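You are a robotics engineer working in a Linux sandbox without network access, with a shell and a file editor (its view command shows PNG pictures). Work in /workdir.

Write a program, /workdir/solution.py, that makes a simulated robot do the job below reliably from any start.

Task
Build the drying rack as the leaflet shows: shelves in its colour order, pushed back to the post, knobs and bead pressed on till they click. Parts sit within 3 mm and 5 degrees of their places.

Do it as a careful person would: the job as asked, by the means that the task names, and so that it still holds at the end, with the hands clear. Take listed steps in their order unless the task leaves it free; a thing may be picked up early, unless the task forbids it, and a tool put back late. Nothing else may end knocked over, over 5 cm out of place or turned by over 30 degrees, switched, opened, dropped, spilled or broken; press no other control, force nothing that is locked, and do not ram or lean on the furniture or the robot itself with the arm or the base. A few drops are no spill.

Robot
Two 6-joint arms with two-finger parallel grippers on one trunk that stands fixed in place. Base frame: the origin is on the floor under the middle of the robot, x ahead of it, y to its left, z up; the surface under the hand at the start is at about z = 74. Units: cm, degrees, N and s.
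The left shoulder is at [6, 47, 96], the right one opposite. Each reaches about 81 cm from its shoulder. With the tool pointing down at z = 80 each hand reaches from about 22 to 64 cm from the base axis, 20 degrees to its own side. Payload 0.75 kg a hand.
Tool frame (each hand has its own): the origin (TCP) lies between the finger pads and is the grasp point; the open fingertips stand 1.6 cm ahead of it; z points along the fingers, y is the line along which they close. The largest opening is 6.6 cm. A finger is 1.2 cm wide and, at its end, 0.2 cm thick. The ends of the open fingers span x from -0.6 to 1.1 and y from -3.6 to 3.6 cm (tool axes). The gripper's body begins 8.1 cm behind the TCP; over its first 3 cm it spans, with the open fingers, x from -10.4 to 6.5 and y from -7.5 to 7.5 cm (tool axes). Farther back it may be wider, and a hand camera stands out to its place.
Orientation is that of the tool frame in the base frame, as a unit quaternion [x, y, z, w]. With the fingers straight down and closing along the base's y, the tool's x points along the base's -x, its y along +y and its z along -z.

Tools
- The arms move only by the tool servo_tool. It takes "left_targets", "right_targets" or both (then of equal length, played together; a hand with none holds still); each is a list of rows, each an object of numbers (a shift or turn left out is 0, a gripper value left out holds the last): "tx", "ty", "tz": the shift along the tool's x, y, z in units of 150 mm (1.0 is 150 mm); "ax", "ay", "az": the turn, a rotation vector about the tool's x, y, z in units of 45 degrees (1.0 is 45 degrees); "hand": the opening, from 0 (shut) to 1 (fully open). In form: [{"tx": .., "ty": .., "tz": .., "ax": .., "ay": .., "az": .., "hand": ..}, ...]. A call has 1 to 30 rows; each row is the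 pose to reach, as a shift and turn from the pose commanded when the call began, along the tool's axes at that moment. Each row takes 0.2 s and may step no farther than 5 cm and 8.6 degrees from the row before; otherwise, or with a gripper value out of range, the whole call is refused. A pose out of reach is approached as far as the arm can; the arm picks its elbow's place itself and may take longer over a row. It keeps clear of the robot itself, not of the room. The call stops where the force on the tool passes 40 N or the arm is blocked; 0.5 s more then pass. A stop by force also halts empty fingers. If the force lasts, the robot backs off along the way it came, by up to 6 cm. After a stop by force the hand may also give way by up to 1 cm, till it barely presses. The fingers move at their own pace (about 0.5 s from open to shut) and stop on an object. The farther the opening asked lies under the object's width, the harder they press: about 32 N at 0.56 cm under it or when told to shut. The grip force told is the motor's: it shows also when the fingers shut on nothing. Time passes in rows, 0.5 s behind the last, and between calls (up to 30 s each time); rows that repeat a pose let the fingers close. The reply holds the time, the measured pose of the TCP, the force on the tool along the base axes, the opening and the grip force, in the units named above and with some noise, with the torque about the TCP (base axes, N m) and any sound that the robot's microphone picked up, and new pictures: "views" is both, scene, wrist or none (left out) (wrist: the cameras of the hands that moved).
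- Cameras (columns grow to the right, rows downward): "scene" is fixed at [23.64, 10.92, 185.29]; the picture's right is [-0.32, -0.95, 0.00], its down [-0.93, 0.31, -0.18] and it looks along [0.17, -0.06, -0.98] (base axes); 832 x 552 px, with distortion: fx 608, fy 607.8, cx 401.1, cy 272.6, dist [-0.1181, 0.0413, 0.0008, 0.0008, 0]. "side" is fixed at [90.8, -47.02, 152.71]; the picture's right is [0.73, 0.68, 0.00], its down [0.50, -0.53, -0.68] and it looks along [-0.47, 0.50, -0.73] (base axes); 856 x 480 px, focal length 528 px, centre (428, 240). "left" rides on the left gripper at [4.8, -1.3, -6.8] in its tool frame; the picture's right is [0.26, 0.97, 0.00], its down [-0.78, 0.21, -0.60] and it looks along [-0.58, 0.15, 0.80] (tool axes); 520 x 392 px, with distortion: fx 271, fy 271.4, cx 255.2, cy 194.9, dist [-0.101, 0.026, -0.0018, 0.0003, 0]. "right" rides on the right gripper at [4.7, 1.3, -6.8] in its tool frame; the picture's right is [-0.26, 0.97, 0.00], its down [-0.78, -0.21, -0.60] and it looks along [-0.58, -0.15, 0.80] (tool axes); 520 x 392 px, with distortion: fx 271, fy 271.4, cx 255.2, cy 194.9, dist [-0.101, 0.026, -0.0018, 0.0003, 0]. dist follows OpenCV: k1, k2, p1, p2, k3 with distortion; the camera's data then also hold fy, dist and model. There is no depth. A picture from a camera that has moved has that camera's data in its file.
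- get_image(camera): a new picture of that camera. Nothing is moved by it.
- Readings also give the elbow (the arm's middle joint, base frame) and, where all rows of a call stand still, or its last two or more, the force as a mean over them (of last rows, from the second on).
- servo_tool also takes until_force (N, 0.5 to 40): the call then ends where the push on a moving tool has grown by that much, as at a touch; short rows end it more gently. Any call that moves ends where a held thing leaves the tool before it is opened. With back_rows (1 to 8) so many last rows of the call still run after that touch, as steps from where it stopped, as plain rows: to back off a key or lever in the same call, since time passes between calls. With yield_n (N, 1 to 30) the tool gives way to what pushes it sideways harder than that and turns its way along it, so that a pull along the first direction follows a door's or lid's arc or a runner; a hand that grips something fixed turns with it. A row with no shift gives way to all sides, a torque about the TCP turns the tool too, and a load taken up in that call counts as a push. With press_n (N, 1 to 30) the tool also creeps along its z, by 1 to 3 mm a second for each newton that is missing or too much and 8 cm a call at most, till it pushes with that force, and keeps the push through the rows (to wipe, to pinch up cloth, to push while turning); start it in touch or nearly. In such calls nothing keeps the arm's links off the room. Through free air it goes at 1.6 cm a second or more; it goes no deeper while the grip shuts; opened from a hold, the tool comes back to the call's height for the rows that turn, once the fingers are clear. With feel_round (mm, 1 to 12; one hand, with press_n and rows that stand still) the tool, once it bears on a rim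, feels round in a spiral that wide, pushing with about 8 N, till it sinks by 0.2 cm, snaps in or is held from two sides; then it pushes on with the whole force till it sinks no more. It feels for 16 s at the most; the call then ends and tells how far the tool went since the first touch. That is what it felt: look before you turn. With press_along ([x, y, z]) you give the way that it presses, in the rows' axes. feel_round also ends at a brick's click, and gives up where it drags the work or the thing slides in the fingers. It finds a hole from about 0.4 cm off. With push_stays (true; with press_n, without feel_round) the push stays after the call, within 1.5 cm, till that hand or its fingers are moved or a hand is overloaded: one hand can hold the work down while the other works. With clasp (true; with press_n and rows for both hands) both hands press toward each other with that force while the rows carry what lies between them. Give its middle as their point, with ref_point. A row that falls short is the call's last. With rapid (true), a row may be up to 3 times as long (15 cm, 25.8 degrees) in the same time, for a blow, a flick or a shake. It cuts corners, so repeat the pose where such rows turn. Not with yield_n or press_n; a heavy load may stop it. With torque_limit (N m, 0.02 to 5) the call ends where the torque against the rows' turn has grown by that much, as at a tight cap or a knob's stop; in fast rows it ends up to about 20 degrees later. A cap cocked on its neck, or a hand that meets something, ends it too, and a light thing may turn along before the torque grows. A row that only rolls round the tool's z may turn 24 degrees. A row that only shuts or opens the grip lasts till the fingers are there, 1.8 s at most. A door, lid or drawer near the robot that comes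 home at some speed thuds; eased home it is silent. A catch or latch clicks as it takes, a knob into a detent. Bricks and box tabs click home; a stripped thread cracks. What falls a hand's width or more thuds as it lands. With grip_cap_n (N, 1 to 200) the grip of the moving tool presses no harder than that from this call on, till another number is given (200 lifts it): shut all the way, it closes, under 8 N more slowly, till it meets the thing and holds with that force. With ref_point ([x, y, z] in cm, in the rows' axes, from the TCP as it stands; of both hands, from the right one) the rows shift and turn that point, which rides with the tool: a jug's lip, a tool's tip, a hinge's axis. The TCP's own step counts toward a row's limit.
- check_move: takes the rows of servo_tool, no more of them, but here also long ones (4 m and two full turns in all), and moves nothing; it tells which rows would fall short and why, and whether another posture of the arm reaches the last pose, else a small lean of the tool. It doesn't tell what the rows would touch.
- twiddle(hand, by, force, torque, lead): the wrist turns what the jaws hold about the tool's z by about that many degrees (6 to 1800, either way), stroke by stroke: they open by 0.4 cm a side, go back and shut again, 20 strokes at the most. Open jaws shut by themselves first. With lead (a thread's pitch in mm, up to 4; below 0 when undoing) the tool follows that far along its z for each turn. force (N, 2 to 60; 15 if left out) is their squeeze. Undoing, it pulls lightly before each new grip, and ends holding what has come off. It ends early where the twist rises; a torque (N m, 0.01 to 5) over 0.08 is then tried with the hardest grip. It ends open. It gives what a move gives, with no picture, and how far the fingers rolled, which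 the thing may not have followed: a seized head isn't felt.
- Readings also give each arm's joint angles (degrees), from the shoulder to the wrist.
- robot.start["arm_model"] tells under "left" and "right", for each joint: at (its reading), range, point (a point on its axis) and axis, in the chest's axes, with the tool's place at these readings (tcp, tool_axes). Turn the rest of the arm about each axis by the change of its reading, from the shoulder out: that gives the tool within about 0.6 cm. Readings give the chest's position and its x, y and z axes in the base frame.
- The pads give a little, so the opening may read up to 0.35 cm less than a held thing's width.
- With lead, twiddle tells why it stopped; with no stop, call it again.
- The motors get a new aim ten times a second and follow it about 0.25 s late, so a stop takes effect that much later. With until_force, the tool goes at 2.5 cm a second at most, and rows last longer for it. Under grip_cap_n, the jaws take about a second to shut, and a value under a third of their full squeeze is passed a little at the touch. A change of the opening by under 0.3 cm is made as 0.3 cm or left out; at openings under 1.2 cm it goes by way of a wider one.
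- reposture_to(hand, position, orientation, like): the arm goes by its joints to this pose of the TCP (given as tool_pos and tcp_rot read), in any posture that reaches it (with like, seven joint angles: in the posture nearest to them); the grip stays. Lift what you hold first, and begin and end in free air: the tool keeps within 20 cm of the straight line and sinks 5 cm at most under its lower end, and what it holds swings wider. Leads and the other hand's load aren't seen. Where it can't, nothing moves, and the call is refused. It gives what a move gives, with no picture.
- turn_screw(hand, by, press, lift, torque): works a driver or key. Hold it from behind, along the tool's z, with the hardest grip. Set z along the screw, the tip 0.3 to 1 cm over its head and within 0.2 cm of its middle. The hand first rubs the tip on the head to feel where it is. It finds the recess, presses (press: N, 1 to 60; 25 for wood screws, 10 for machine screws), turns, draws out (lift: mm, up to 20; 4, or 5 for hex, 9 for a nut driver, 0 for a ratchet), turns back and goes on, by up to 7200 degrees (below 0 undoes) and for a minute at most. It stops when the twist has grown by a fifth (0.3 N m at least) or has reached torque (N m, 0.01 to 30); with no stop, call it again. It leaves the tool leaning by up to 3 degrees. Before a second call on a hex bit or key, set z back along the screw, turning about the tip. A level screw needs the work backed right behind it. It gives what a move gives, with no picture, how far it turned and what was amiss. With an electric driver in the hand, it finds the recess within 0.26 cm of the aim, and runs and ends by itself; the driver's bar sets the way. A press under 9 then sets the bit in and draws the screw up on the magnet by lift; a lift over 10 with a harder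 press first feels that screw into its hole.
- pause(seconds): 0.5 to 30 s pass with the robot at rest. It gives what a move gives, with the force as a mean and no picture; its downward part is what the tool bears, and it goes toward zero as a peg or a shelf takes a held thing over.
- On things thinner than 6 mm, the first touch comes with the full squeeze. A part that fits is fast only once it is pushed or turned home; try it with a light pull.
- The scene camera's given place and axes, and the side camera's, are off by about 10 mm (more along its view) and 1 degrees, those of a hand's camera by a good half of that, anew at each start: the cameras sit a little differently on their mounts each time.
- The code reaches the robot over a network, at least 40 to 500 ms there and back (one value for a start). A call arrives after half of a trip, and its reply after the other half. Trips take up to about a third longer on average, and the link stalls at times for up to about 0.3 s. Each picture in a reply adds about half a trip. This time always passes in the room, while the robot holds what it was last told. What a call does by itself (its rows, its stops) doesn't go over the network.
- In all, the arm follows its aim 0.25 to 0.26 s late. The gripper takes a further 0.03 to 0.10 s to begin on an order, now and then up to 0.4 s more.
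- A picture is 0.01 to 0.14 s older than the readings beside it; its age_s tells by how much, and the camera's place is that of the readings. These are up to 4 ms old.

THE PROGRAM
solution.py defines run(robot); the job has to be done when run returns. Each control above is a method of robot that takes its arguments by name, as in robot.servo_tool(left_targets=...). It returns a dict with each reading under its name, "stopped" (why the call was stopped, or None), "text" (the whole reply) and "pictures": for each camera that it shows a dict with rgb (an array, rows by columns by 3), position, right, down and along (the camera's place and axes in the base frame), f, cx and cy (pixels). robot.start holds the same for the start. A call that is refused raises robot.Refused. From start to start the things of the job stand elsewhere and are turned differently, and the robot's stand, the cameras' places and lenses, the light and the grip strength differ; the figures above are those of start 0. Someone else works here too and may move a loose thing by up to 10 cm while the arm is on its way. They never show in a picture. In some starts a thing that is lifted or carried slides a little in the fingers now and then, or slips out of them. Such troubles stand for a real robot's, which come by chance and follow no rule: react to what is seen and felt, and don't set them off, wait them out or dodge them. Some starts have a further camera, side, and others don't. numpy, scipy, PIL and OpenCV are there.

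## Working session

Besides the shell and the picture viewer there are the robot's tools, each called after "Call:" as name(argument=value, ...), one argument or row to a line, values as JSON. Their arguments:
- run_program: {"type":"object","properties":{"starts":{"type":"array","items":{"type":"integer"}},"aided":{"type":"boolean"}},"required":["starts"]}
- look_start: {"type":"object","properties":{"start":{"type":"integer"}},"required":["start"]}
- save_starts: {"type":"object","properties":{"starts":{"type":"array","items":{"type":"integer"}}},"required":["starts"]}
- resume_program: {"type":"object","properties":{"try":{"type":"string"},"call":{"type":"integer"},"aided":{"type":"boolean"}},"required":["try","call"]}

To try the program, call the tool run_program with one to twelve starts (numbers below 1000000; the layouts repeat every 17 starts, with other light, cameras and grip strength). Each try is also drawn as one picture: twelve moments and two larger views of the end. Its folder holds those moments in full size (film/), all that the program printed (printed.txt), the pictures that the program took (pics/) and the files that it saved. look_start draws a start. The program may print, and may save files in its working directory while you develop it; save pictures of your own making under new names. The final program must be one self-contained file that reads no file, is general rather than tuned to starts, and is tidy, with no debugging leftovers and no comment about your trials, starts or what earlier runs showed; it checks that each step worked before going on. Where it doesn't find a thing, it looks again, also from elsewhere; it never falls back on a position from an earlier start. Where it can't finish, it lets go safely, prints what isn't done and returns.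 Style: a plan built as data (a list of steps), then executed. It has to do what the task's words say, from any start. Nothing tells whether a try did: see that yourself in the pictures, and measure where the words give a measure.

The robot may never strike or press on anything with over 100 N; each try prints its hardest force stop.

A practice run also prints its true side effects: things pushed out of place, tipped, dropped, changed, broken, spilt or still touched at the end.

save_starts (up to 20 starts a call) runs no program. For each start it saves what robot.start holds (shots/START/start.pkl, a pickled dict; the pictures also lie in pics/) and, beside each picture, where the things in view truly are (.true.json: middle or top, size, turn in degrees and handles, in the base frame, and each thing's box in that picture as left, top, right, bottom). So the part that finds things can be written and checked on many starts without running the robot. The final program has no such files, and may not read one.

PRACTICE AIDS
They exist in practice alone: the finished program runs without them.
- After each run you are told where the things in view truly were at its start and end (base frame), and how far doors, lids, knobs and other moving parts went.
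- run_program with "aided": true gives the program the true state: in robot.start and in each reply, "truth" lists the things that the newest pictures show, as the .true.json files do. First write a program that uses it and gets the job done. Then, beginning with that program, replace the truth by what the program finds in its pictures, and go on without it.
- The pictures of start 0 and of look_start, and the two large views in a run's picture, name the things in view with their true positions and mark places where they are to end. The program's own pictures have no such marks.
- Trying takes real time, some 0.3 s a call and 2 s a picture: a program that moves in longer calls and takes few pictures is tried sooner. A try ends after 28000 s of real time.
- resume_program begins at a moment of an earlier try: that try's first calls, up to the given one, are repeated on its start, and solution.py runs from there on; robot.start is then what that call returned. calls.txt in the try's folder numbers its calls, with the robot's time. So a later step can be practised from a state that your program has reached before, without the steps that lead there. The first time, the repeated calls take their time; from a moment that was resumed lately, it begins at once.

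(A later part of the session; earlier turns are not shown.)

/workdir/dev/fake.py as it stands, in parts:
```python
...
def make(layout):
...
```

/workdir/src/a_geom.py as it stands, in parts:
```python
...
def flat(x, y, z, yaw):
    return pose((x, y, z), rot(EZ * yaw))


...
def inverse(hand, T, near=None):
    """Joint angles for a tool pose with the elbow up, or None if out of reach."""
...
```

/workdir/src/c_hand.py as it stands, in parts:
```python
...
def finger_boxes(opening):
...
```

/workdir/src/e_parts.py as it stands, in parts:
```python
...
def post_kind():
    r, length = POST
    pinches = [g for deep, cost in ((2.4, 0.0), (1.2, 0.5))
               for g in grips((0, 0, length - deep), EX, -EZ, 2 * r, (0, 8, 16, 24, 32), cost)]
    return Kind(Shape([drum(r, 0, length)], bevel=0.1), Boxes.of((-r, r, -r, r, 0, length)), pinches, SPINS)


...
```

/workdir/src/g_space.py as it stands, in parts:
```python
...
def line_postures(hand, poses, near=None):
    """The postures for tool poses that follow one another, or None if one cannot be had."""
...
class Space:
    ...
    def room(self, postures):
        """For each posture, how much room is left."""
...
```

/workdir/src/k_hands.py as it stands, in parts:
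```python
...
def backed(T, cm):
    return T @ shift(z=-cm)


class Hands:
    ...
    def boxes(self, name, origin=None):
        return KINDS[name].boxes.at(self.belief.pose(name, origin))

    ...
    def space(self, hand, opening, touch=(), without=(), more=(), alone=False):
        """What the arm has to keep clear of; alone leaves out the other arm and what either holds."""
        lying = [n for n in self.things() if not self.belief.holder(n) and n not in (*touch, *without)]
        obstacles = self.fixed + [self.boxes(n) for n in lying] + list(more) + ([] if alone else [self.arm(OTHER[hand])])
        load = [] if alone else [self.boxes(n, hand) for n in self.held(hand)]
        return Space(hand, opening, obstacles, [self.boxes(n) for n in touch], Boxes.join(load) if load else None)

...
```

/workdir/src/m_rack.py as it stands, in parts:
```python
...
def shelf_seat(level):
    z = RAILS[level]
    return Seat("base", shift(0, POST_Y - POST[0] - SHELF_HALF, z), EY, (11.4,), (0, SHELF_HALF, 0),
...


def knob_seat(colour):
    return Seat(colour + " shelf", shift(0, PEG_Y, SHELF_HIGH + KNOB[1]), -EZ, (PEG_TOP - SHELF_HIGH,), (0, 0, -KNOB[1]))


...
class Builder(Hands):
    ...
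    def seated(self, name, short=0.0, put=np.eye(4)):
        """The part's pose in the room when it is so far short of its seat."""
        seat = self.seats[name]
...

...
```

```bash
cd /workdir; cat src/m_rack.py dev/devrun.py dev/fake.py dev/t13.py dev/lib.py dev/mont.py
```

```text
# ---------------------------------------------------------- building the rack

FACING = -90 * DEG
FLAT = spread((50, 50, 0.03), (0.1, 0.1, 500))


@dataclass
class Seat:
    """Where a part belongs: its pose on its parent, and the way along which it goes in.

    gates are the distances short of the seat at which its nose has to find an opening.
    """
    parent: str
    pose: np.ndarray
    way: np.ndarray
    gates: tuple
    nose: tuple
    sights: tuple = ()
    sight_way: tuple = (0, 1, -0.7)
    slides: bool = False

    def before(self, short):
        """The part's pose on its parent so far short of the seat; what slides in is held up, with its nose down."""
        T = shift(*(-self.way * short)) @ self.pose
        if self.slides:
            nose = shift(*self.nose)
            T = moved(T, EZ * min(0.55, short)) @ nose @ turn(EX, -min(6.0, short) * DEG) @ inv(nose)
        return T


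def panel_seat(side):
    x = side * SLOT_X
    return Seat("base", shift(x, SLOT_Y, 0), -EZ, (TENON,), (0, 0, -TENON),
                [(x, -3.8, 0), (x, 2.2, 0), (x, -6.3, 3), (x, 4.7, 3), (x, -6.3, 9), (0, -7.6, 0)], (side * 0.7, 0.7, -0.6))


def shelf_seat(level):
    z = RAILS[level]
    return Seat("base", shift(0, POST_Y - POST[0] - SHELF_HALF, z), EY, (11.4,), (0, SHELF_HALF, 0),
                [(x, y, z + 1.4) for x in (-5, 5) for y in (-6.5, -10)], (0, 0.6, -0.8), True)


def knob_seat(colour):
    return Seat(colour + " shelf", shift(0, PEG_Y, SHELF_HIGH + KNOB[1]), -EZ, (PEG_TOP - SHELF_HIGH,), (0, 0, -KNOB[1]))


EARS = [(x, SLOT_Y + y, EAR_TOP) for x in (-SLOT_X, SLOT_X) for y in (-1.6, 1.6)]
SEATS = {
    "left panel": panel_seat(-1),
    "right panel": panel_seat(1),
    "post": Seat("base", shift(0, POST_Y, -POST_DEPTH), -EZ, (POST_DEPTH,), (0, 0, 0),
                 [(0, POST_Y, 0), (0, POST_Y, 3), (0, POST_Y, 7)], (0, 1, -0.6)),
    "yoke": Seat("base", shift(0, SLOT_Y, PANEL_TOP + PLATE), -EZ, (EAR_TOP - PANEL_TOP,), (0, 0, -PLATE),
                 [(x, y, z - 1.5) for x, y, z in EARS] + [(x, -3.4, EAR_TOP + 1.2) for x in (-8, 0, 8)], (0.3, 1, -0.35)),
    "rod": Seat("base", frame((-SLOT_X - PLATE, SLOT_Y, EAR_HOLE), EX, EZ), EX,
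                (ROD_LENGTH, ROD_LENGTH - 2 * SLOT_X), (0, 0, ROD_LENGTH), EARS + [(-9, SLOT_Y, EAR_HOLE)], (-0.2, 0.8, -0.6)),
    "bead": Seat("rod", shift(z=ROD_LENGTH - ROD_TIP + BEAD[1]), -EZ, (ROD_TIP,), (0, 0, -BEAD[1])),
}


class Builder(Hands):
    """The steps of the leaflet."""

    def __init__(self, robot):
        super().__init__(robot)
        self.seats = dict(SEATS)

    # The base

    def base_room(self, places):
        """How clear the base is of everything else on the table at each (x, y, yaw)."""
        others = self.fixed[1:] + [self.boxes(n) for n in self.things() if n != "base"]
        return KINDS["base"].boxes.at([self.base_at(p) for p in places]).room(Boxes.join(others))

    @staticmethod
    def base_at(place):
        return flat(place[0], place[1], TABLE + BASE[2], place[2])

    def site(self):
        """Where both arms reach the rack best, with its front toward them."""
        places = np.array([(x, y, FACING + a * DEG) for x in np.arange(39, 55) for y in np.arange(-18, 18.1, 0.5)
                           for a in range(-20, 21, 5)])
        x, y, yaw = places.T
        cost = ((x - 41) / 4) ** 2 + (y / 3) ** 2 + ((yaw - FACING - y / 50) / (10 * DEG)) ** 2
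        order = np.argsort(cost)
        for part in np.array_split(order, 20):
            free = part[self.base_room(places[part]) > 1.0]
            if len(free):
                return places[free[0]]
        raise Trouble("there is no room for the base")

    def base_path(self, site):
        """Poses along which the base can slide and turn to the site."""
        T = self.belief.pose("base")
        start = np.r_[T[:2, 3], site[2] + wrap(yaw_of(T) - site[2])]
        middle = np.mean([self.belief.pose(hand + " board")[1, 3] for hand in SIDE])
        nodes = [start, site] + [np.array([x, middle + dy, yaw]) for x in np.arange(39, 55, 3.0)
                                 for dy in (-1.5, 0, 1.5) for yaw in (start[2], site[2])]
        least = min(0.7, self.base_room([start])[0] - 0.1)

        def length(a, b):
            return norm((a - b) * [1, 1, 9]) + 0.5 + max(0, a[0] + b[0] - 88) * abs(a[2] - b[2])

        def between(a, b):
            count = int(norm((a - b) * [1, 1, 14]) / 1.2) + 1
            return [a + (b - a) * (k + 1) / count for k in range(count)]

        for need in (max(least, 0.7), least, least - 0.5):
            path = shortest_path(nodes, length, lambda i, j: self.base_room(between(nodes[i], nodes[j])).min() >= need)
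            if path:
                return [self.base_at(p) for a, b in zip(path, path[1:]) for p in between(a, b)]
        raise Trouble("there is no room to turn the base")

    def square_base(self):
        """Slide the base, by one of its slots, to where the rack is to stand."""
        site = self.site()
        trace("note", "site %s" % site)
        for _ in range(7):
            now = self.belief.pose("base")
            cm, angle = gap(now, self.base_at(site))
            if cm < 0.9 and angle < 4 * DEG:
                return
            path, best = self.base_path(site), None
            for hand in SIDE:
                space = self.space(hand, 3.0, without=["base"], alone=True)
                for grip in KINDS["base"].grips:
                    postures = line_postures(hand, [backed(now @ grip.tool, HOVER), now @ grip.tool]) or []
                    for place in path if postures else ():
                        q = posture(hand, place @ grip.tool, postures[-1])
                        if q is None or posture(hand, backed(place @ grip.tool, HOVER), q) is None:
                            break
                        postures.append(q)
                    if len(postures) > 2:
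                        count = int(np.argmin(np.r_[space.room(postures), -1] > 0)) - 2
                        worth = 10 * count / len(path) - grip.cost - 0.3 * max(map(strain, postures[:max(count, 0) + 2]))
                        if count > 0 and (best is None or worth > best[0]):
                            best = worth, count, Choice(hand, grip, np.eye(4), np.eye(4), 0)
            if best is None:
                raise Trouble("no hand can move the base")
            _, count, choice = best
            trace("note", "drag %s %d/%d cost %.2f" % (choice.hand, count, len(path), choice.grip.cost))
            self.drag(choice, path[:count])
        raise Trouble("the base did not come to its site")

    def drag(self, choice, path):
        hand = choice.hand
        self.make_way(hand, [T @ choice.grip.tool for T in path[::4] + path[-1:]])
        self.take("base", choice)
        hold = inv(self.belief.local["base"])
        poses = [moved(T @ hold, EZ * 0.1) for T in path]
        for part in np.array_split(np.array(poses), len(poses) // 30 + 1):
            self.arms.play({hand: self.arms.readings(hand, part)}, free=False)
        self.arms.line(hand, poses[-1], free=False)
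        self.let_go(hand, "base", back=HOVER)
        self.belief.loosen("base", spread(0.6, (2, 2, 8)))
        self.belief.assume(None, "base", self.base_at(np.r_[path[-1][:2, 3], yaw_of(path[-1])]), FLAT)
        self.arms.grip(hand, OPEN)
        if not self.eyes.look(hand, "base"):
            raise Missing("base")

    # Parts that go into a seat

    def seated(self, name, short=0.0, put=np.eye(4)):
        """The part's pose in the room when it is so far short of its seat."""
        seat = self.seats[name]
        return self.belief.pose(seat.parent) @ seat.before(short) @ put

    def way(self, name):
        seat = self.seats[name]
        return self.belief.pose(seat.parent)[:3, :3] @ seat.way

    def short(self, name):
        """How far the part is short of its seat."""
        return float(self.way(name) @ (self.seated(name)[:3, 3] - self.belief.pose(name)[:3, 3]))

    def nose(self, name, put):
        return apply(self.belief.local[name] @ inv(put), self.seats[name].nose)

    def tool_for(self, name, choice, short):
        return self.seated(name, short, choice.put) @ inv(self.belief.local[name])

    def fetch(self, name, hands=tuple(SIDE)):
        """Take a part and bring it before its seat."""
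        seat = self.seats[name]
        first = seat.gates[0]
        choice = self.choose(name, [self.seated(name, d) for d in (0, first / 3, first / 1.5, first + 2.5)], hands)
        if choice is None:
            raise Trouble("no hand can take the %s to its place" % name)
        trace("note", "choice %s %s cost %.2f grip %.2f" % (name, choice.hand, choice.cost, choice.grip.cost))
        self.take(name, choice)
        self.lift(choice.hand, name, LIFT)
        self.eyes.look(choice.hand, name)
        return choice

    def bring(self, name, choice, watched):
        """Carry the part before its seat, with the other hand's camera looking on if asked."""
        seat, hand = self.seats[name], choice.hand
        first = seat.gates[0]
        poses = [self.tool_for(name, choice, d) for d in (first + 2.5, first, first / 2, 0)]
        cameras = [hand]
        if watched:
            parent = self.belief.pose(seat.parent)
            sweep = self.sweep(hand, poses + [backed(poses[-1], HOVER)], self.arms.opening[hand] + SPARE)
            loads = KINDS[name].boxes.at([T @ self.belief.local[name] for T in poses])
            if self.watch(OTHER[hand], apply(parent, seat.sights), 19, parent[:3, :3] @ seat.sight_way,
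                          [sweep, loads], [self.sweep(hand, poses[1:2], self.arms.opening[hand])]):
                cameras.insert(0, OTHER[hand])
        if len(cameras) == 1:
            self.make_way(hand, poses)
        self.travel(hand, poses[0])
        return cameras

    def align(self, name, choice, short, cameras, marks):
        """Set the part's nose before an opening, by sight."""
        hand, seat = choice.hand, self.seats[name]
        self.slide(name, choice, short + 0.8)
        for _ in range(3):
            before = self.tool_for(name, choice, short + 0.8)
            seen = set().union(*[self.eyes.look(camera, *marks, name) for camera in cameras])
            if name not in seen:
                raise Trouble("the %s cannot be seen in the fingers" % name)
            goal, nose = self.tool_for(name, choice, short + 0.8), self.nose(name, choice.put)
            change = norm(apply(goal, nose) - apply(before, nose))
            trace("note", "align %s change %.2f miss %s" % (name, change, self.arms.miss(hand, goal, nose)))
            if change < 0.25:
                break
            self.arms.settle(hand, goal, nose, 0.1, 2)
        for before in (0.5, 0.25):
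            self.arms.line(hand, self.tool_for(name, choice, short + before))
        self.arms.settle(hand, self.tool_for(name, choice, short + 0.25), nose, 0.04)
        trace("miss", name, self.arms.miss(hand, self.tool_for(name, choice, short + 0.25), nose))

    def press(self, name, choice, short, newtons, aside=(0, 0, 0), rows=3):
        """Press the part toward a point of its way in."""
        hand, arms = choice.hand, self.arms
        goal = moved(self.tool_for(name, choice, short), aside)
        start = arms.readings(hand, [arms.tool(hand)])[0]
        end = arms.pressing(hand, goal, self.nose(name, choice.put), self.way(name) * newtons)
        arms.play({hand: [start + (end - start) * (k + 1) / rows for k in range(rows)]}, free=False)
        trace("note", "press %s %.1f N: short %.2f F %s" % (name, newtons, self.short(name), arms.reply[hand + "_contact_force"]))

    def slide(self, name, choice, short):
        """Take the part along its way in."""
        hand, now = choice.hand, self.short(name)
        count = int(abs(now - short) / 0.8) + 1
        poses = [self.tool_for(name, choice, d) for d in np.linspace(now, short, count + 1)[1:]]
        self.arms.play({hand: self.arms.readings(hand, poses)}, free=False)

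    def enter(self, name, choice, gate, deep):
        """Take the nose through an opening; False if it stays on the rim."""
        hand, seat = choice.hand, self.seats[name]
        self.arms.line(hand, self.tool_for(name, choice, gate - deep), 0.4, free=False)
        trace("miss", name, self.arms.miss(hand, self.tool_for(name, choice, gate - deep), self.nose(name, choice.put)))
        return self.short(name) < gate - deep * 0.55

    def fit(self, name, marks, hands=tuple(SIDE), keep=False):
        """Take a part and put it into its seat."""
        choice = self.fetch(name, hands)
        seat, hand = self.seats[name], choice.hand
        cameras = self.bring(name, choice, True)
        for gate in seat.gates:
            for _ in range(3):
                self.align(name, choice, gate, cameras, marks)
                if self.enter(name, choice, gate, 0.9):
                    break
            else:
                raise Trouble("the %s does not go in" % name)
        self.slide(name, choice, 0.4)
        self.arms.line(hand, self.tool_for(name, choice, 0.0), 0.5, free=False)
        if seat.way[2]:
            self.press(name, choice, 0.0, 3.0)
        else:
            self.arms.line(hand, self.tool_for(name, choice, 0.0), 0.5, free=False)
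        trace("miss", name, self.arms.miss(hand, self.tool_for(name, choice, 0), self.nose(name, choice.put)))
        if not keep:
            self.let_go(hand, name, seat.parent)
            self.eyes.look(cameras[0], *marks, name)
            trace("seat", name, offset(self.seated(name, 0, choice.put), self.belief.pose(name)))
        return choice
"""Development harness: tracing, truth start, checkpoints."""
import lib
from lib import *
import traceback
class Counted:
    def __init__(s,robot,n=0): s.robot=robot; s.n=n; s.start=robot.start; s.Refused=robot.Refused; s.last=robot.start; s.truth={}
    def __getattr__(s,k):
        f=getattr(s.robot,k)
        def g(**kw):
            r=f(**kw); s.n+=1; s.last=r
            extra={a:b for a,b in r.items() if not a.startswith(('left_','right_','chest','time','text','pictures','truth','stopped','left joints','right joints'))}
            if extra or r['stopped']: log('   !',k,r['stopped'],extra)
            CALLS.append((s.n,k,kw,{a:b for a,b in r.items() if a not in('pictures','text')}))
            return r
        return g
CALLS=[]; G={}
def log(*a):
    R=G.get('robot'); line=('%4d %6.1f '%(R.n,R.last['time']) if R else '')+' '.join(str(x) for x in a)
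    G['file'].write(line+'\n'); G['file'].flush()
U=np.array([1,1,1,57.3,57.3,57.3])
def trace(kind,*a):
    if kind=='see':
        cam,name,view,m,prior,sur=a
        log('  see',cam,name,'sup %.2f n %d far %.0f sur %.0f'%(m.support,len(m.points),norm(m.points.mean(0)),sur),offset(prior,m.pose)*U)
        if G.get('view') is not view: G['view']=view; G['im']=cv2.resize(view.rgb[...,::-1],None,fx=2,fy=2,interpolation=cv2.INTER_CUBIC)
        for u,v in (view.project(m.points)+0.5)*2-0.5: cv2.circle(G['im'],(int(round(u)),int(round(v))),1,(0,255,0) if m.support>=lib.SURE else (255,0,255),-1)
        os.makedirs('ov',exist_ok=True); cv2.imwrite('ov/%03d_%s.jpg'%(G['robot'].n,cam),G['im'])
    elif kind=='seat': log('  seat',a[0],a[1]*U)
    else: log(' ',kind,*a)
lib.trace=trace
def start_truth(layout):
    th={}
    for f in glob.glob(f'/workdir/shots/{layout}/pics/*.true.json'):
        for t in json.load(open(f))['things']: th[t['name'],tuple(t['centre'])]=t
    return list(th.values())
def which_layout(start):
    b=[t for t in start['truth'] if t['name']=='rack base'][0]['centre']
    return min(range(17),key=lambda s:norm(np.array([t for t in start_truth(s) if t['name']=='rack base'][0]['centre'])-b))
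def colour_of(layout,t):
    st=pickle.load(open(f'/workdir/shots/{layout}/start.pkl','rb')); best=None
    for cam in('scene','side'):
        p=st['pictures'][cam]; v=View(p)
        for tt in json.load(open(f'/workdir/shots/{layout}/pics/000_{cam}.true.json'))['things']:
            if tt['name']==t['name'] and tt['centre']==t['centre'] and 'box' in tt:
                x0,y0,x1,y1=tt['box']; px=v.rgb[max(y0,0):y1,max(x0,0):x1].reshape(-1,3).astype(float); r,g,b=px.T; s=px.sum(1)+30
                sc={'blue':((b-r)/s>0.2)&(b>g*1.2)&(g>r),'green':((g-r)/s>0.15)&(g>b*1.2),'yellow':((g-b)/s>0.24)&(r>g),'red':((r-g)/s>0.3)}
                for c,m in sc.items():
                    if (c in('blue','yellow'))==(t['centre'][1]>np.mean([u['centre'][1] for u in start_truth(layout) if u['name']=='side panel'])) and len(m) and (best is None or m.mean()>best[0]): best=(m.mean(),c)
    return best[1] if best else '?'
def true_poses(layout):
    out={}; T=start_truth(layout); pans=sorted([t for t in T if t['name']=='side panel'],key=lambda t:-t['centre'][1])
    for t,nm,sg in zip(pans,('left','right'),(1,-1)):
        yaw=(t['yaw']-(0 if sg>0 else 180))*DEG; P=flat(*t['centre'][:2],74.6+TENON,yaw)@shift(-0.4*sg,0,0); out[nm+' panel']=P
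        out[nm+' board']=moved(P@shift(12.5*sg,-10,0),EZ*(74-P[2,3]))
    for t in T:
        n=t['name']; c=np.array(t['centre']); yaw=t.get('yaw',0)*DEG
        if n=='rack base': out['base']=flat(c[0],c[1],76,yaw)
        if n=='stop post': out['post']=flat(c[0],c[1],74.6,0)
        if n=='yoke': out['yoke']=flat(c[0],c[1],76.03,yaw)
        if n=='handle rod': out['rod']=frame(c,out['left board'][:3,0],EZ)@shift(z=-6.42)
        if n=='end bead': out['bead']=frame(c,out['right board'][:3,0],EZ)
        if n=='slatted shelf': out[colour_of(layout,t)+' shelf']=flat(c[0],c[1],c[2]-0.89,yaw)@shift(0,2.28,0)
        if n=='shelf knob': out[colour_of(layout,t)+' knob']=flat(*c,0)@turn(EX,(t['tilt'] if t['tilt']>60 else 0)*DEG)
    for kind in(' shelf',' knob'):
        if '?'+kind in out: out[[c+kind for c in COLOURS if c+kind not in out][0]]=out.pop('?'+kind)
    return out
def init_from_truth(b,layout):
    for n,T in true_poses(layout).items():
        b.belief.put(n,T,spread((0.15,0.15,0.05),(0.3,0.3,1.0)) if 'shelf' not in n and 'knob' not in n else spread(0.2,(3,3,1)))
def save(b,step):
    R=G['robot']; b.arms.robot=b.eyes.robot=None; rep=b.arms.reply; b.arms.reply=None
    pickle.dump(b,open('ck_%03d_%s.pkl'%(R.n,step.replace(' ','_')),'wb')); b.arms.robot=b.eyes.robot=R; b.arms.reply=rep
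def begin(robot,n=0):
    G['file']=open('log.txt','w'); G['robot']=Counted(robot,n); return G['robot']
def load(robot,path):
    n=int(os.path.basename(path)[3:6]); R=begin(robot,n); b=pickle.load(open(path,'rb')); b.arms.robot=b.eyes.robot=R; b.arms.read(R.start); return b
def finish():
    pickle.dump(CALLS,open('calls.pkl','wb'))
def steps(b,plan):
    try:
        for name,f in plan:
            save(b,name); log('STEP',name); f()
    except Exception as e:
        log(traceback.format_exc()); print('failed',name,repr(e))
    finish()
"""A kinematic stand-in for the robot, to try the planning."""
import devrun
from devrun import *
class Fake:
    class Refused(Exception): pass
    def __init__(s,layout):
        s.start=pickle.load(open(f'/workdir/shots/{layout}/start.pkl','rb')); s.t=0; s.b=None
        s.q={h:inverse(h,tool_of(s.start,h),joints_of(s.start,h)) for h in SIDE}; s.cmd={h:forward(h,s.q[h]) for h in SIDE}; s.w={h:6.6 for h in SIDE}; s.width=None
    def reply(s):
        r={'time':s.t,'stopped':None,'pictures':{}}
        for h in SIDE:
            T=forward(h,s.q[h]); a=s.q[h]/DEG; g=-SIDE[h]
            r.update({h+'_tool_pos':T[:3,3],h+'_tcp_rot':Rotation.from_matrix(T[:3,:3]).as_quat(),h+'_joint angles':[g*a[0],a[1],0,a[2],g*a[3],a[4],g*a[5]],h+'_grip_width':s.w[h],h+'_gripper_force':0,h+'_contact_force':[0,0,0]})
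        return r
    def servo_tool(s,rapid=False,**kw):
        for h in SIDE:
            rows=kw.get(h+'_targets')
            if not rows: continue
            assert len(rows)<=30; C=s.cmd[h]; last=C
            for r in rows:
                T=C@pose(np.array([r.get(k,0) for k in('tx','ty','tz')])*15,rot(np.array([r.get(k,0) for k in('ax','ay','az')])*45*DEG))
                cm,an=gap(last,T); assert cm<(15 if rapid else 5) and an<(25.8 if rapid else 8.6)*DEG,(cm,an/DEG); last=T
                qc=inverse(h,T,s.q[h])
                if qc is None: log('FAKE out of reach',h); continue
                s.q[h]=np.clip(s.q[h],qc-PLAY,qc+PLAY)
                if 'hand' in r: s.w[h]=r['hand']*6.6 if r['hand']>0 else s.width
            s.cmd[h]=last; n=len(rows)
        s.t+=0.2*n+0.75; return s.reply()
    def get_image(s,camera): s.t+=0.4; return s.reply()
def make(layout):
    F=Fake(layout); R=begin(F); lib.find_mount=lambda h,s:(CAMERA_MOUNT[h],1)
    b=Builder(R); init_from_truth(b,layout)
    def look(cam,*names): R.get_image(camera=cam); return set(names)
    b.eyes.look=look; take=b.take
    def t(name,choice): F.width=choice.grip.width; return take(name,choice)
    b.take=t; devrun.save=lambda *a:None
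    return b
from fake import *
os.makedirs('/tmp/fk',exist_ok=True); os.chdir('/tmp/fk')
for layout in map(int,sys.argv[1:]):
    t0=time.time(); b=make(layout)
    for i,c in enumerate(COLOURS): b.seats[c+' shelf']=shelf_seat(i); b.seats[c+' knob']=knob_seat(c)
    plan=[('base',b.square_base)]+[(n,lambda n=n:b.fit(n,['base'])) for n in('left panel','right panel','post','yoke','rod')]+[(c+' shelf',lambda c=c:b.fit(c+' shelf',['base'])) for c in COLOURS]
    steps(b,plan); L=open('log.txt').read().split('\n')
    print(layout,'%.0fs'%(time.time()-t0),L[-2][:12],[l[l.index('note')+5:].replace('choice ','').replace(' cost','').replace(' grip','') for l in L if any(k in l for k in('choice ','drag','site','no clear')) and 'note' in l],[l for l in L if 'FAKE' in l][:1])
import glob,os
_here='/workdir/src'
for _f in ['_head.py']+sorted(os.path.basename(f) for f in glob.glob(_here+'/[a-y]_*.py')):
    exec(compile(open(_here+'/'+_f).read(),_here+'/'+_f,'exec'),globals())
import pickle,json,sys,time
np.set_printoptions(precision=2,suppress=True,linewidth=200)
import cv2,sys,numpy as np
def mont(files,out,cols=2,sc=1.0):
    ims=[]
    for f in files:
        im=cv2.imread(f) if isinstance(f,str) else f
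        if sc!=1: im=cv2.resize(im,None,fx=sc,fy=sc,interpolation=cv2.INTER_CUBIC if sc>1 else cv2.INTER_AREA)
        if isinstance(f,str): cv2.putText(im,f.split('/')[-1][:-4],(3,14),0,0.5,(0,255,255),1)
        ims.append(im)
    H=max(i.shape[0] for i in ims);W=max(i.shape[1] for i in ims)
    ims=[cv2.copyMakeBorder(i,0,H-i.shape[0],0,W-i.shape[1],0) for i in ims]
    while len(ims)%cols: ims.append(np.zeros_like(ims[0]))
    cv2.imwrite(out,np.vstack([np.hstack(ims[i:i+cols]) for i in range(0,len(ims),cols)]))
if __name__=='__main__':
    mont(sys.argv[4:],sys.argv[1],int(sys.argv[2]),float(sys.argv[3]))
```

View /workdir/start0/pics/000_side.png

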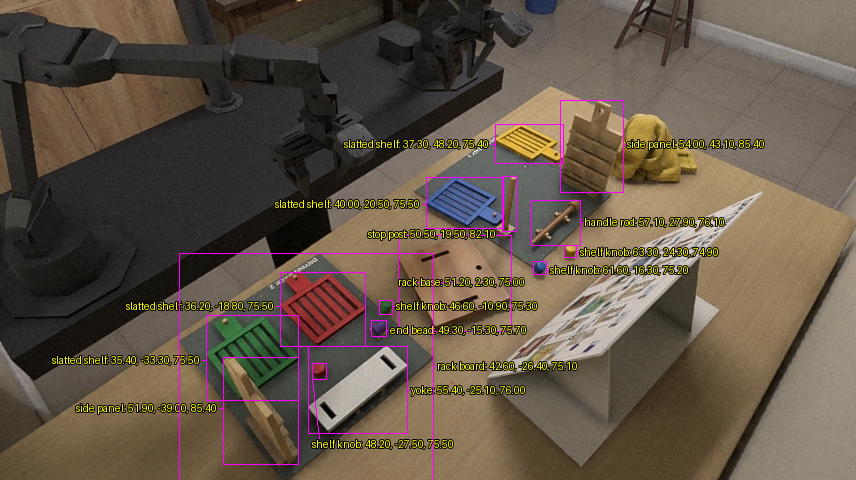

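View /workdir/start0/pics/000_scene.png

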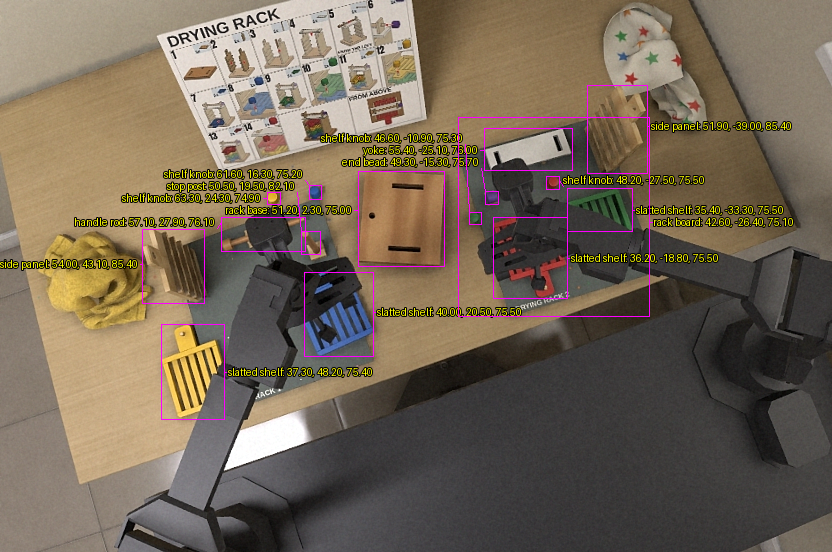

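```bash
cd /workdir/dev; cat > t14.py <<'E'
from fake import *
os.makedirs('/tmp/fk',exist_ok=True); os.chdir('/tmp/fk')
layout=int(sys.argv[1]); b=make(layout)
for i,c in enumerate(COLOURS): b.seats[c+' shelf']=shelf_seat(i); b.seats[c+' knob']=knob_seat(c)
x=float(sys.argv[2]); y=float(sys.argv[3])
b.belief.local['base']=flat(x,y,76,FACING)
for n in('left panel','right panel','post','yoke','rod'): b.belief.local[n]=b.seated(n)
for c in COLOURS:
  name=c+' shelf'; kind=KINDS[name]; first=b.seats[name].gates[0]; path=[b.seated(name,d) for d in (0,first/3,first/1.5,first+2.5)]
  for hand in SIDE:
    for g in kind.grips:
        poses=[P@g.tool for P in path]+[backed(path[0]@g.tool,HOVER*.7)]
        qs=[inverse(hand,T) for T in poses]
        if any(q is None for q in qs): continue
        there=b.space(hand,4.7,without=[name],alone=True); there.all=Boxes.join([there.all,kind.boxes.at(path[0])])
        parts=[]
        for bx in (finger_boxes(4.7),Boxes.of((-3.5, 3.5, -7.5, 7.5, -11.5, -8.1),margin=.5),Boxes.of((3.0, 6.5, -2.5, 2.5, -9.5, -6.4),margin=.5),Boxes.of((-11.0, -3.0, -2.6, 2.6, -15.0, -8.1),margin=.5),Boxes.of((-3.3, 3.3, -3.6, 3.6, -23.0, -11.5),margin=.5)):
            parts.append(bx.at(np.array(poses)).room(there.obstacles).min())
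        ok=line_postures(hand,poses) is not None
        if c in('blue','red'): print(c,hand,'tilt %.0f'%(np.arcsin(poses[0][0,2])/DEG),'cam x %.1f'%poses[0][0,0],ok,np.array(parts),qs[0]/DEG,qs[3]/DEG)
  b.belief.local[name]=b.seated(name)
E
python t14.py 0 41 0
```

```text
blue left tilt -8 cam x 1.0 True [-0.69 -2.33 -1.39  2.84 -0.71] [-57.92  52.23  58.36  -7.05  73.8  124.32] [-69.17  40.26  78.42 -14.22  67.03 117.06]
blue left tilt -8 cam x -1.0 True [-0.94 -2.33  2.53 -3.51 -1.47] [-57.26  53.31  56.44  -6.97  74.7  -55.16] [-68.39  40.92  77.56 -14.1   67.4  -62.28]
blue left tilt 0 cam x 1.0 True [-0.41 -1.76 -1.85  3.    1.34] [-60.62  48.69  65.15   0.    66.16 119.38] [-72.41  38.15  81.56  -6.46  62.26 110.7 ]
blue left tilt 0 cam x -1.0 True [-0.53 -2.33  3.   -4.24  0.58] [-59.92  49.5   63.55   0.    66.94 -59.92] [-71.58  38.63  80.82  -6.41  62.6  -68.52]
blue left tilt 8 cam x 1.0 True [ 0.23 -0.38 -0.02  3.    1.57] [-63.47  46.03  70.79   8.28  59.85 112.57] [-75.79  36.62  84.17   2.27  58.74 103.04]
blue left tilt 8 cam x -1.0 True [-0.55 -1.13  2.58 -4.39  1.57] [-62.74  46.6   69.45   8.17  60.52 -66.56] [-74.93  36.92  83.55   2.25  59.03 -76.08]
blue left tilt 16 cam x 1.0 True [-0.35  1.03  1.67  1.44  2.16] [-66.4   44.32  75.47  17.96  55.01 103.91] [-79.25  35.86  86.28  11.8   56.54  94.34]
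blue left tilt 16 cam x -1.0 True [-0.22  0.3   1.68 -3.26  1.57] [-65.66  44.65  74.37  17.73  55.55 -75.05] [-78.38  35.96  85.79  11.73  56.77 -84.69]
blue left tilt 24 cam x 0.9 True [-0.98  2.46  1.87 -0.4   3.  ] [-69.34  43.55  79.27  28.88  52.    93.67] [-82.7   35.87  87.88  21.73  55.87  85.06]
blue left tilt 24 cam x -0.9 True [-0.39  1.76  0.64 -1.89  3.  ] [-68.61  43.64  78.39  28.56  52.39 -85.16] [-81.84  35.78  87.52  21.65  56.02 -93.93]
blue left tilt 32 cam x 0.8 True [-1.65  2.    1.87 -2.25  3.  ] [-72.2   43.7   82.21  40.45  51.06  82.55] [-86.04  36.66  88.96  31.52  56.76  75.82]
blue left tilt 32 cam x -0.8 True [-1.06  2.34 -0.51 -0.25  3.  ] [-71.49  43.56  81.55  40.09  51.29 -96.22] [ -85.21   36.38   88.73   31.45   56.85 -103.17]
blue left tilt 40 cam x 0.8 True [-2.34  0.91  1.87 -3.76  3.  ] [-74.9   44.74  84.3   51.73  52.23  71.58] [-89.17  38.21  89.5   40.66  59.1   67.2 ]
blue left tilt 40 cam x -0.8 True [-1.75  1.34 -1.75  1.78  3.  ] [ -74.24   44.38   83.85   51.41   52.32 -107.22] [ -88.4    37.74   89.41   40.63   59.13 -111.83]
blue right tilt -8 cam x 1.0 True [-0.69 -2.33 -1.39  2.84 -0.71] [  57.92   52.23   58.36    7.05   73.8  -124.32] [  69.17   40.26   78.42   14.22   67.03 -117.06]
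blue right tilt -8 cam x -1.0 True [-0.94 -2.33  2.53 -3.51 -1.47] [57.26 53.31 56.44  6.97 74.7  55.16] [68.39 40.92 77.56 14.1  67.4  62.28]
blue right tilt 0 cam x 1.0 True [-0.41 -1.76 -1.85  3.    1.34] [  60.62   48.69   65.15    0.     66.16 -119.38] [  72.41   38.15   81.56    6.46   62.26 -110.7 ]
blue right tilt 0 cam x -1.0 True [-0.53 -2.33  3.   -4.24  0.58] [59.92 49.5  63.55  0.   66.94 59.92] [71.58 38.63 80.82  6.41 62.6  68.52]
blue right tilt 8 cam x 1.0 True [ 0.23 -0.38 -0.02  3.    1.57] [  63.47   46.03   70.79   -8.28   59.85 -112.57] [  75.79   36.62   84.17   -2.27   58.74 -103.04]
blue right tilt 8 cam x -1.0 True [-0.55 -1.13  2.58 -4.39  1.57] [62.74 46.6  69.45 -8.17 60.52 66.56] [74.93 36.92 83.55 -2.25 59.03 76.08]
blue right tilt 16 cam x 1.0 True [-0.35  1.03  1.67  1.44  2.16] [  66.4    44.32   75.47  -17.96   55.01 -103.91] [ 79.25  35.86  86.28 -11.8   56.54 -94.34]
blue right tilt 16 cam x -1.0 True [-0.22  0.3   1.68 -3.26  1.57] [ 65.66  44.65  74.37 -17.73  55.55  75.05] [ 78.38  35.96  85.79 -11.73  56.77  84.69]
blue right tilt 24 cam x 0.9 True [-0.98  2.46  1.87 -0.4   3.  ] [ 69.34  43.55  79.27 -28.88  52.   -93.67] [ 82.7   35.87  87.88 -21.73  55.87 -85.06]
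blue right tilt 24 cam x -0.9 True [-0.39  1.76  0.64 -1.89  3.  ] [ 68.61  43.64  78.39 -28.56  52.39  85.16] [ 81.84  35.78  87.52 -21.65  56.02  93.93]
blue right tilt 32 cam x 0.8 True [-1.65  2.    1.87 -2.25  3.  ] [ 72.2   43.7   82.21 -40.45  51.06 -82.55] [ 86.04  36.66  88.96 -31.52  56.76 -75.82]
blue right tilt 32 cam x -0.8 True [-1.06  2.34 -0.51 -0.25  3.  ] [ 71.49  43.56  81.55 -40.09  51.29  96.22] [ 85.21  36.38  88.73 -31.45  56.85 103.17]
blue right tilt 40 cam x 0.8 True [-2.34  0.91  1.87 -3.76  3.  ] [ 74.9   44.74  84.3  -51.73  52.23 -71.58] [ 89.17  38.21  89.5  -40.66  59.1  -67.2 ]
blue right tilt 40 cam x -0.8 True [-1.75  1.34 -1.75  1.78  3.  ] [ 74.24  44.38  83.85 -51.41  52.32 107.22] [ 88.4   37.74  89.41 -40.63  59.13 111.83]
red left tilt -8 cam x 1.0 True [ 1.01  0.98 -0.13  3.    3.  ] [-57.92  45.61  50.35  -6.77  88.32 122.54] [-69.17  32.34  71.18 -13.21  81.76 113.34]
red left tilt -8 cam x -1.0 True [0.57 0.63 3.   1.39 3.  ] [-57.26  46.86  48.22  -6.72  89.27 -56.92] [-68.39  33.    70.41 -13.13  82.05 -65.94]
red left tilt 0 cam x 1.0 True [1.19 2.14 0.73 3.   3.  ] [-60.62  41.38  57.96   0.    80.65 119.38] [-72.41  30.11  74.22  -5.86  77.56 108.95]
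red left tilt 0 cam x -1.0 True [1.19 1.38 3.   2.43 3.  ] [-59.92  42.36  56.19   0.    81.46 -59.92] [-71.58  30.63  73.49  -5.82  77.85 -70.25]
red left tilt 8 cam x 1.0 True [1.19 3.   1.82 3.   3.  ] [-63.47  38.09  64.3    7.44  74.15 114.71] [-75.79  28.39  76.88   2.01  74.25 103.67]
red left tilt 8 cam x -1.0 True [1.19 2.77 3.   2.57 3.  ] [-62.74  38.83  62.77   7.36  74.84 -64.45] [-74.93  28.76  76.21   2.    74.52 -75.45]
red left tilt 16 cam x 1.0 True [1.32 3.   3.   3.   3.  ] [-66.4   35.69  69.78  15.73  68.73 108.61] [-79.25  27.29  79.3   10.35  71.8   97.64]
red left tilt 16 cam x -1.0 True [1.19 3.   3.   3.   3.  ] [-65.66  36.2   68.45  15.57  69.32 -70.42] [-78.38  27.5   78.7   10.3   72.04 -81.41]
red left tilt 24 cam x 0.9 True [1.76 3.   3.   3.   3.  ] [-69.34  34.16  74.52  24.91  64.63 101.17] [-82.7   26.85  81.47  18.99  70.35  91.07]
red left tilt 24 cam x -0.9 True [1.19 3.   3.   3.   3.  ] [-68.61  34.45  73.38  24.68  65.11 -77.73] [-81.84  26.89  80.93  18.93  70.56 -87.94]
red left tilt 32 cam x 0.8 True [1.89 3.   3.   3.   3.  ] [-72.2   33.48  78.56  34.83  62.07  92.68] [-86.04  27.08  83.35  27.74  69.99  84.21]
red left tilt 32 cam x -0.8 True [1.57 3.   3.   3.   3.  ] [-71.49  33.56  77.59  34.54  62.42 -86.13] [-85.21  26.95  82.89  27.67  70.16 -94.77]
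red left tilt 40 cam x 0.8 True [1.93 3.   3.   3.   3.  ] [-74.9   33.66  81.92  45.09  61.2   83.61] [-89.17  27.97  84.93  36.32  70.73  77.37]
red left tilt 40 cam x -0.8 True [1.89 3.   3.   3.   3.  ] [-74.24  33.52  81.13  44.78  61.43 -95.16] [ -88.4    27.67   84.55   36.28   70.86 -101.61]
red right tilt -8 cam x 1.0 True [ 1.01  0.98 -0.13  3.    3.  ] [  57.92   45.61   50.35    6.77   88.32 -122.54] [  69.17   32.34   71.18   13.21   81.76 -113.34]
red right tilt -8 cam x -1.0 True [0.57 0.63 3.   1.39 3.  ] [57.26 46.86 48.22  6.72 89.27 56.92] [68.39 33.   70.41 13.13 82.05 65.94]
red right tilt 0 cam x 1.0 True [1.19 2.14 0.73 3.   3.  ] [  60.62   41.38   57.96    0.     80.65 -119.38] [  72.41   30.11   74.22    5.86   77.56 -108.95]
red right tilt 0 cam x -1.0 True [1.19 1.38 3.   2.43 3.  ] [59.92 42.36 56.19  0.   81.46 59.92] [71.58 30.63 73.49  5.82 77.85 70.25]
red right tilt 8 cam x 1.0 True [1.19 3.   1.82 3.   3.  ] [  63.47   38.09   64.3    -7.44   74.15 -114.71] [  75.79   28.39   76.88   -2.01   74.25 -103.67]
red right tilt 8 cam x -1.0 True [1.19 2.77 3.   2.57 3.  ] [62.74 38.83 62.77 -7.36 74.84 64.45] [74.93 28.76 76.21 -2.   74.52 75.45]
red right tilt 16 cam x 1.0 True [1.32 3.   3.   3.   3.  ] [  66.4    35.69   69.78  -15.73   68.73 -108.61] [ 79.25  27.29  79.3  -10.35  71.8  -97.64]
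red right tilt 16 cam x -1.0 True [1.19 3.   3.   3.   3.  ] [ 65.66  36.2   68.45 -15.57  69.32  70.42] [ 78.38  27.5   78.7  -10.3   72.04  81.41]
red right tilt 24 cam x 0.9 True [1.76 3.   3.   3.   3.  ] [  69.34   34.16   74.52  -24.91   64.63 -101.17] [ 82.7   26.85  81.47 -18.99  70.35 -91.07]
red right tilt 24 cam x -0.9 True [1.19 3.   3.   3.   3.  ] [ 68.61  34.45  73.38 -24.68  65.11  77.73] [ 81.84  26.89  80.93 -18.93  70.56  87.94]
red right tilt 32 cam x 0.8 True [1.89 3.   3.   3.   3.  ] [ 72.2   33.48  78.56 -34.83  62.07 -92.68] [ 86.04  27.08  83.35 -27.74  69.99 -84.21]
red right tilt 32 cam x -0.8 True [1.57 3.   3.   3.   3.  ] [ 71.49  33.56  77.59 -34.54  62.42  86.13] [ 85.21  26.95  82.89 -27.67  70.16  94.77]
red right tilt 40 cam x 0.8 True [1.93 3.   3.   3.   3.  ] [ 74.9   33.66  81.92 -45.09  61.2  -83.61] [ 89.17  27.97  84.93 -36.32  70.73 -77.37]
red right tilt 40 cam x -0.8 True [1.89 3.   3.   3.   3.  ] [ 74.24  33.52  81.13 -44.78  61.43  95.16] [ 88.4   27.67  84.55 -36.28  70.86 101.61]
```

```bash
cd /workdir; sed -i 's/for x in np.arange(39, 55) for y in np.arange(-18, 18.1, 0.5)/for x in np.arange(43, 55) for y in np.arange(-18, 18.1, 0.5)/; s/cost = ((x - 41) \/ 4) \*\* 2 + (y \/ 3) \*\* 2/cost = ((x - 42) \/ 4) ** 2 + ((y - 1) \/ 3) ** 2/' src/m_rack.py; sed -i 's/(0, 8, 16, 24, 32), cost)/(0, 8, 16, 24, 32, 40, 48), cost)/' src/e_parts.py; cd dev; (python t13.py 0 1 2 3 4 5 6 7 8 > /tmp/a.txt &  (mkdir -p /tmp/fk2; sed 's#/tmp/fk#/tmp/fk2#g' t13.py > t13b.py; python t13b.py 9 10 11 12 13 14 15 16 > /tmp/b.txt); wait); cat /tmp/a.txt /tmp/b.txt | sed "s/'//g; s/ shelf//g; s/ panel//g"
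```

```text
0 8s  213  292.8  [site [43.    1.   -1.57], drag left 18/18 0.00, left left 0.05 0.05, right right 0.06 0.05, post left 0.82 0.78, yoke right 0.38 0.20, rod left 0.15 0.05, blue left 0.16 0.13, green right 2.04 0.51, yellow left 0.08 0.00, red right 0.05 0.03] []
failed blue Trouble(no hand can take the blue to its place)
1 6s  [site [43.    2.5  -1.57], drag left 31/37 0.44, drag left 6/6 0.00, left left 0.00 0.00, right right 0.19 0.05, post left 0.58 0.13, yoke right 0.54 0.44, rod left 0.10 0.05] []
2 8s  212  294.6  [site [43.    3.   -1.57], drag left 27/27 0.00, left left 0.00 0.00, right right 0.22 0.20, post left 0.36 0.13, yoke right 0.53 0.44, rod left 0.10 0.05, blue left 1.03 0.13, green right 1.08 0.13, yellow left 0.10 0.00, red right 0.18 0.13] []
failed green Trouble(no clear way for the right arm)
3 9s  [site [47.    9.5  -1.48], drag left 30/30 0.11, left left 0.00 0.00, right right 1.10 0.79, post left 0.13 0.13, yoke right 3.00 1.59, rod left 0.09 0.05, no clear way for the right arm, no clear way for the right arm, blue left 1.64 0.13, green right 1.53 0.79] []
failed blue Trouble(no hand can take the blue to its place)
4 6s  [site [43.    3.5  -1.48], drag left 24/24 0.00, left left 0.00 0.00, right right 0.22 0.20, post left 0.21 0.13, yoke right 0.59 0.44, rod left 0.09 0.05] []
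5 7s  212  300.6  [site [43.   -5.   -1.57], drag right 7/7 0.00, left left 0.25 0.20, right right 0.00 0.00, post left 1.59 1.29, yoke right 0.06 0.05, rod left 0.24 0.20, blue left 0.18 0.13, green right 0.18 0.13, yellow left 1.37 0.03, red right 0.03 0.00] []
6 5s  214  310.7  [site [44.   -4.5  -1.48], drag right 27/27 0.00, left left 0.32 0.20, right right 0.00 0.00, post left 1.47 1.29, yoke right 0.19 0.05, rod left 0.21 0.05, blue left 0.67 0.13, green right 0.18 0.13, yellow left 0.54 0.28, red right 0.03 0.00] []
failed blue Trouble(no hand can take the blue to its place)
7 4s  [site [45.    0.   -1.66], drag right 9/9 0.11, left left 0.10 0.05, right right 0.09 0.05, post left 1.65 1.29, yoke right 0.44 0.20, rod left 0.09 0.05] []
failed blue Trouble(no hand can take the blue to its place)
8 5s  [site [43.    3.   -1.57], drag left 25/25 0.00, left left 0.00 0.00, right right 0.22 0.20, post left 0.36 0.13, yoke right 0.54 0.44, rod left 0.10 0.05] []
failed blue Trouble(no hand can take the blue to its place)
9 5s  [site [43.    1.   -1.57], drag right 25/25 0.11, left left 0.05 0.05, right right 0.06 0.05, post left 0.82 0.78, yoke right 0.37 0.20, rod left 0.15 0.05] []
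failed green Trouble(no hand can take the green to its place)
10 6s  [site [43.   -1.5  -1.57], drag right 27/28 0.44, drag left 1/1 0.00, left left 0.08 0.05, right right 0.05 0.00, post left 1.13 1.01, yoke right 0.23 0.20, rod left 0.12 0.05, blue left 0.26 0.13] []
failed blue Trouble(no hand can take the blue to its place)
11 6s  [site [43.    3.   -1.57], drag left 26/26 0.44, left left 0.00 0.00, right right 0.22 0.20, post left 0.36 0.13, yoke right 0.54 0.44, rod left 0.10 0.05] []
failed green Trouble(no hand can take the green to its place)
12 6s  [site [43.    0.   -1.57], drag right 11/11 0.11, left left 0.05 0.05, right right 0.05 0.05, post left 0.92 0.78, yoke right 0.27 0.20, rod left 0.14 0.05, blue left 0.27 0.13] []
13 7s  213  293.0  [site [43.    1.   -1.57], drag right 7/7 0.11, left left 0.05 0.05, right right 0.06 0.05, post left 0.82 0.78, yoke right 0.38 0.20, rod left 0.14 0.05, blue left 0.33 0.13, green right 0.17 0.13, yellow left 0.01 0.00, red right 0.04 0.03] []
failed blue Trouble(no hand can take the blue to its place)
14 5s  [site [43.   -4.   -1.57], drag right 22/22 0.11, left left 0.22 0.20, right right 0.00 0.00, post left 1.52 1.29, yoke right 0.11 0.05, rod left 0.19 0.05] []
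failed blue Trouble(no hand can take the blue to its place)
15 6s  [site [43.    1.   -1.57], drag right 7/7 0.00, left left 0.05 0.05, right right 0.06 0.05, post left 0.82 0.78, yoke right 0.37 0.20, rod left 0.15 0.05] []
failed blue Trouble(no hand can take the blue to its place)
16 4s  [site [43.    1.   -1.57], drag right 21/21 0.00, left left 0.05 0.05, right right 0.06 0.05, post left 0.84 0.78, yoke right 0.37 0.20, rod left 0.16 0.05] []
```

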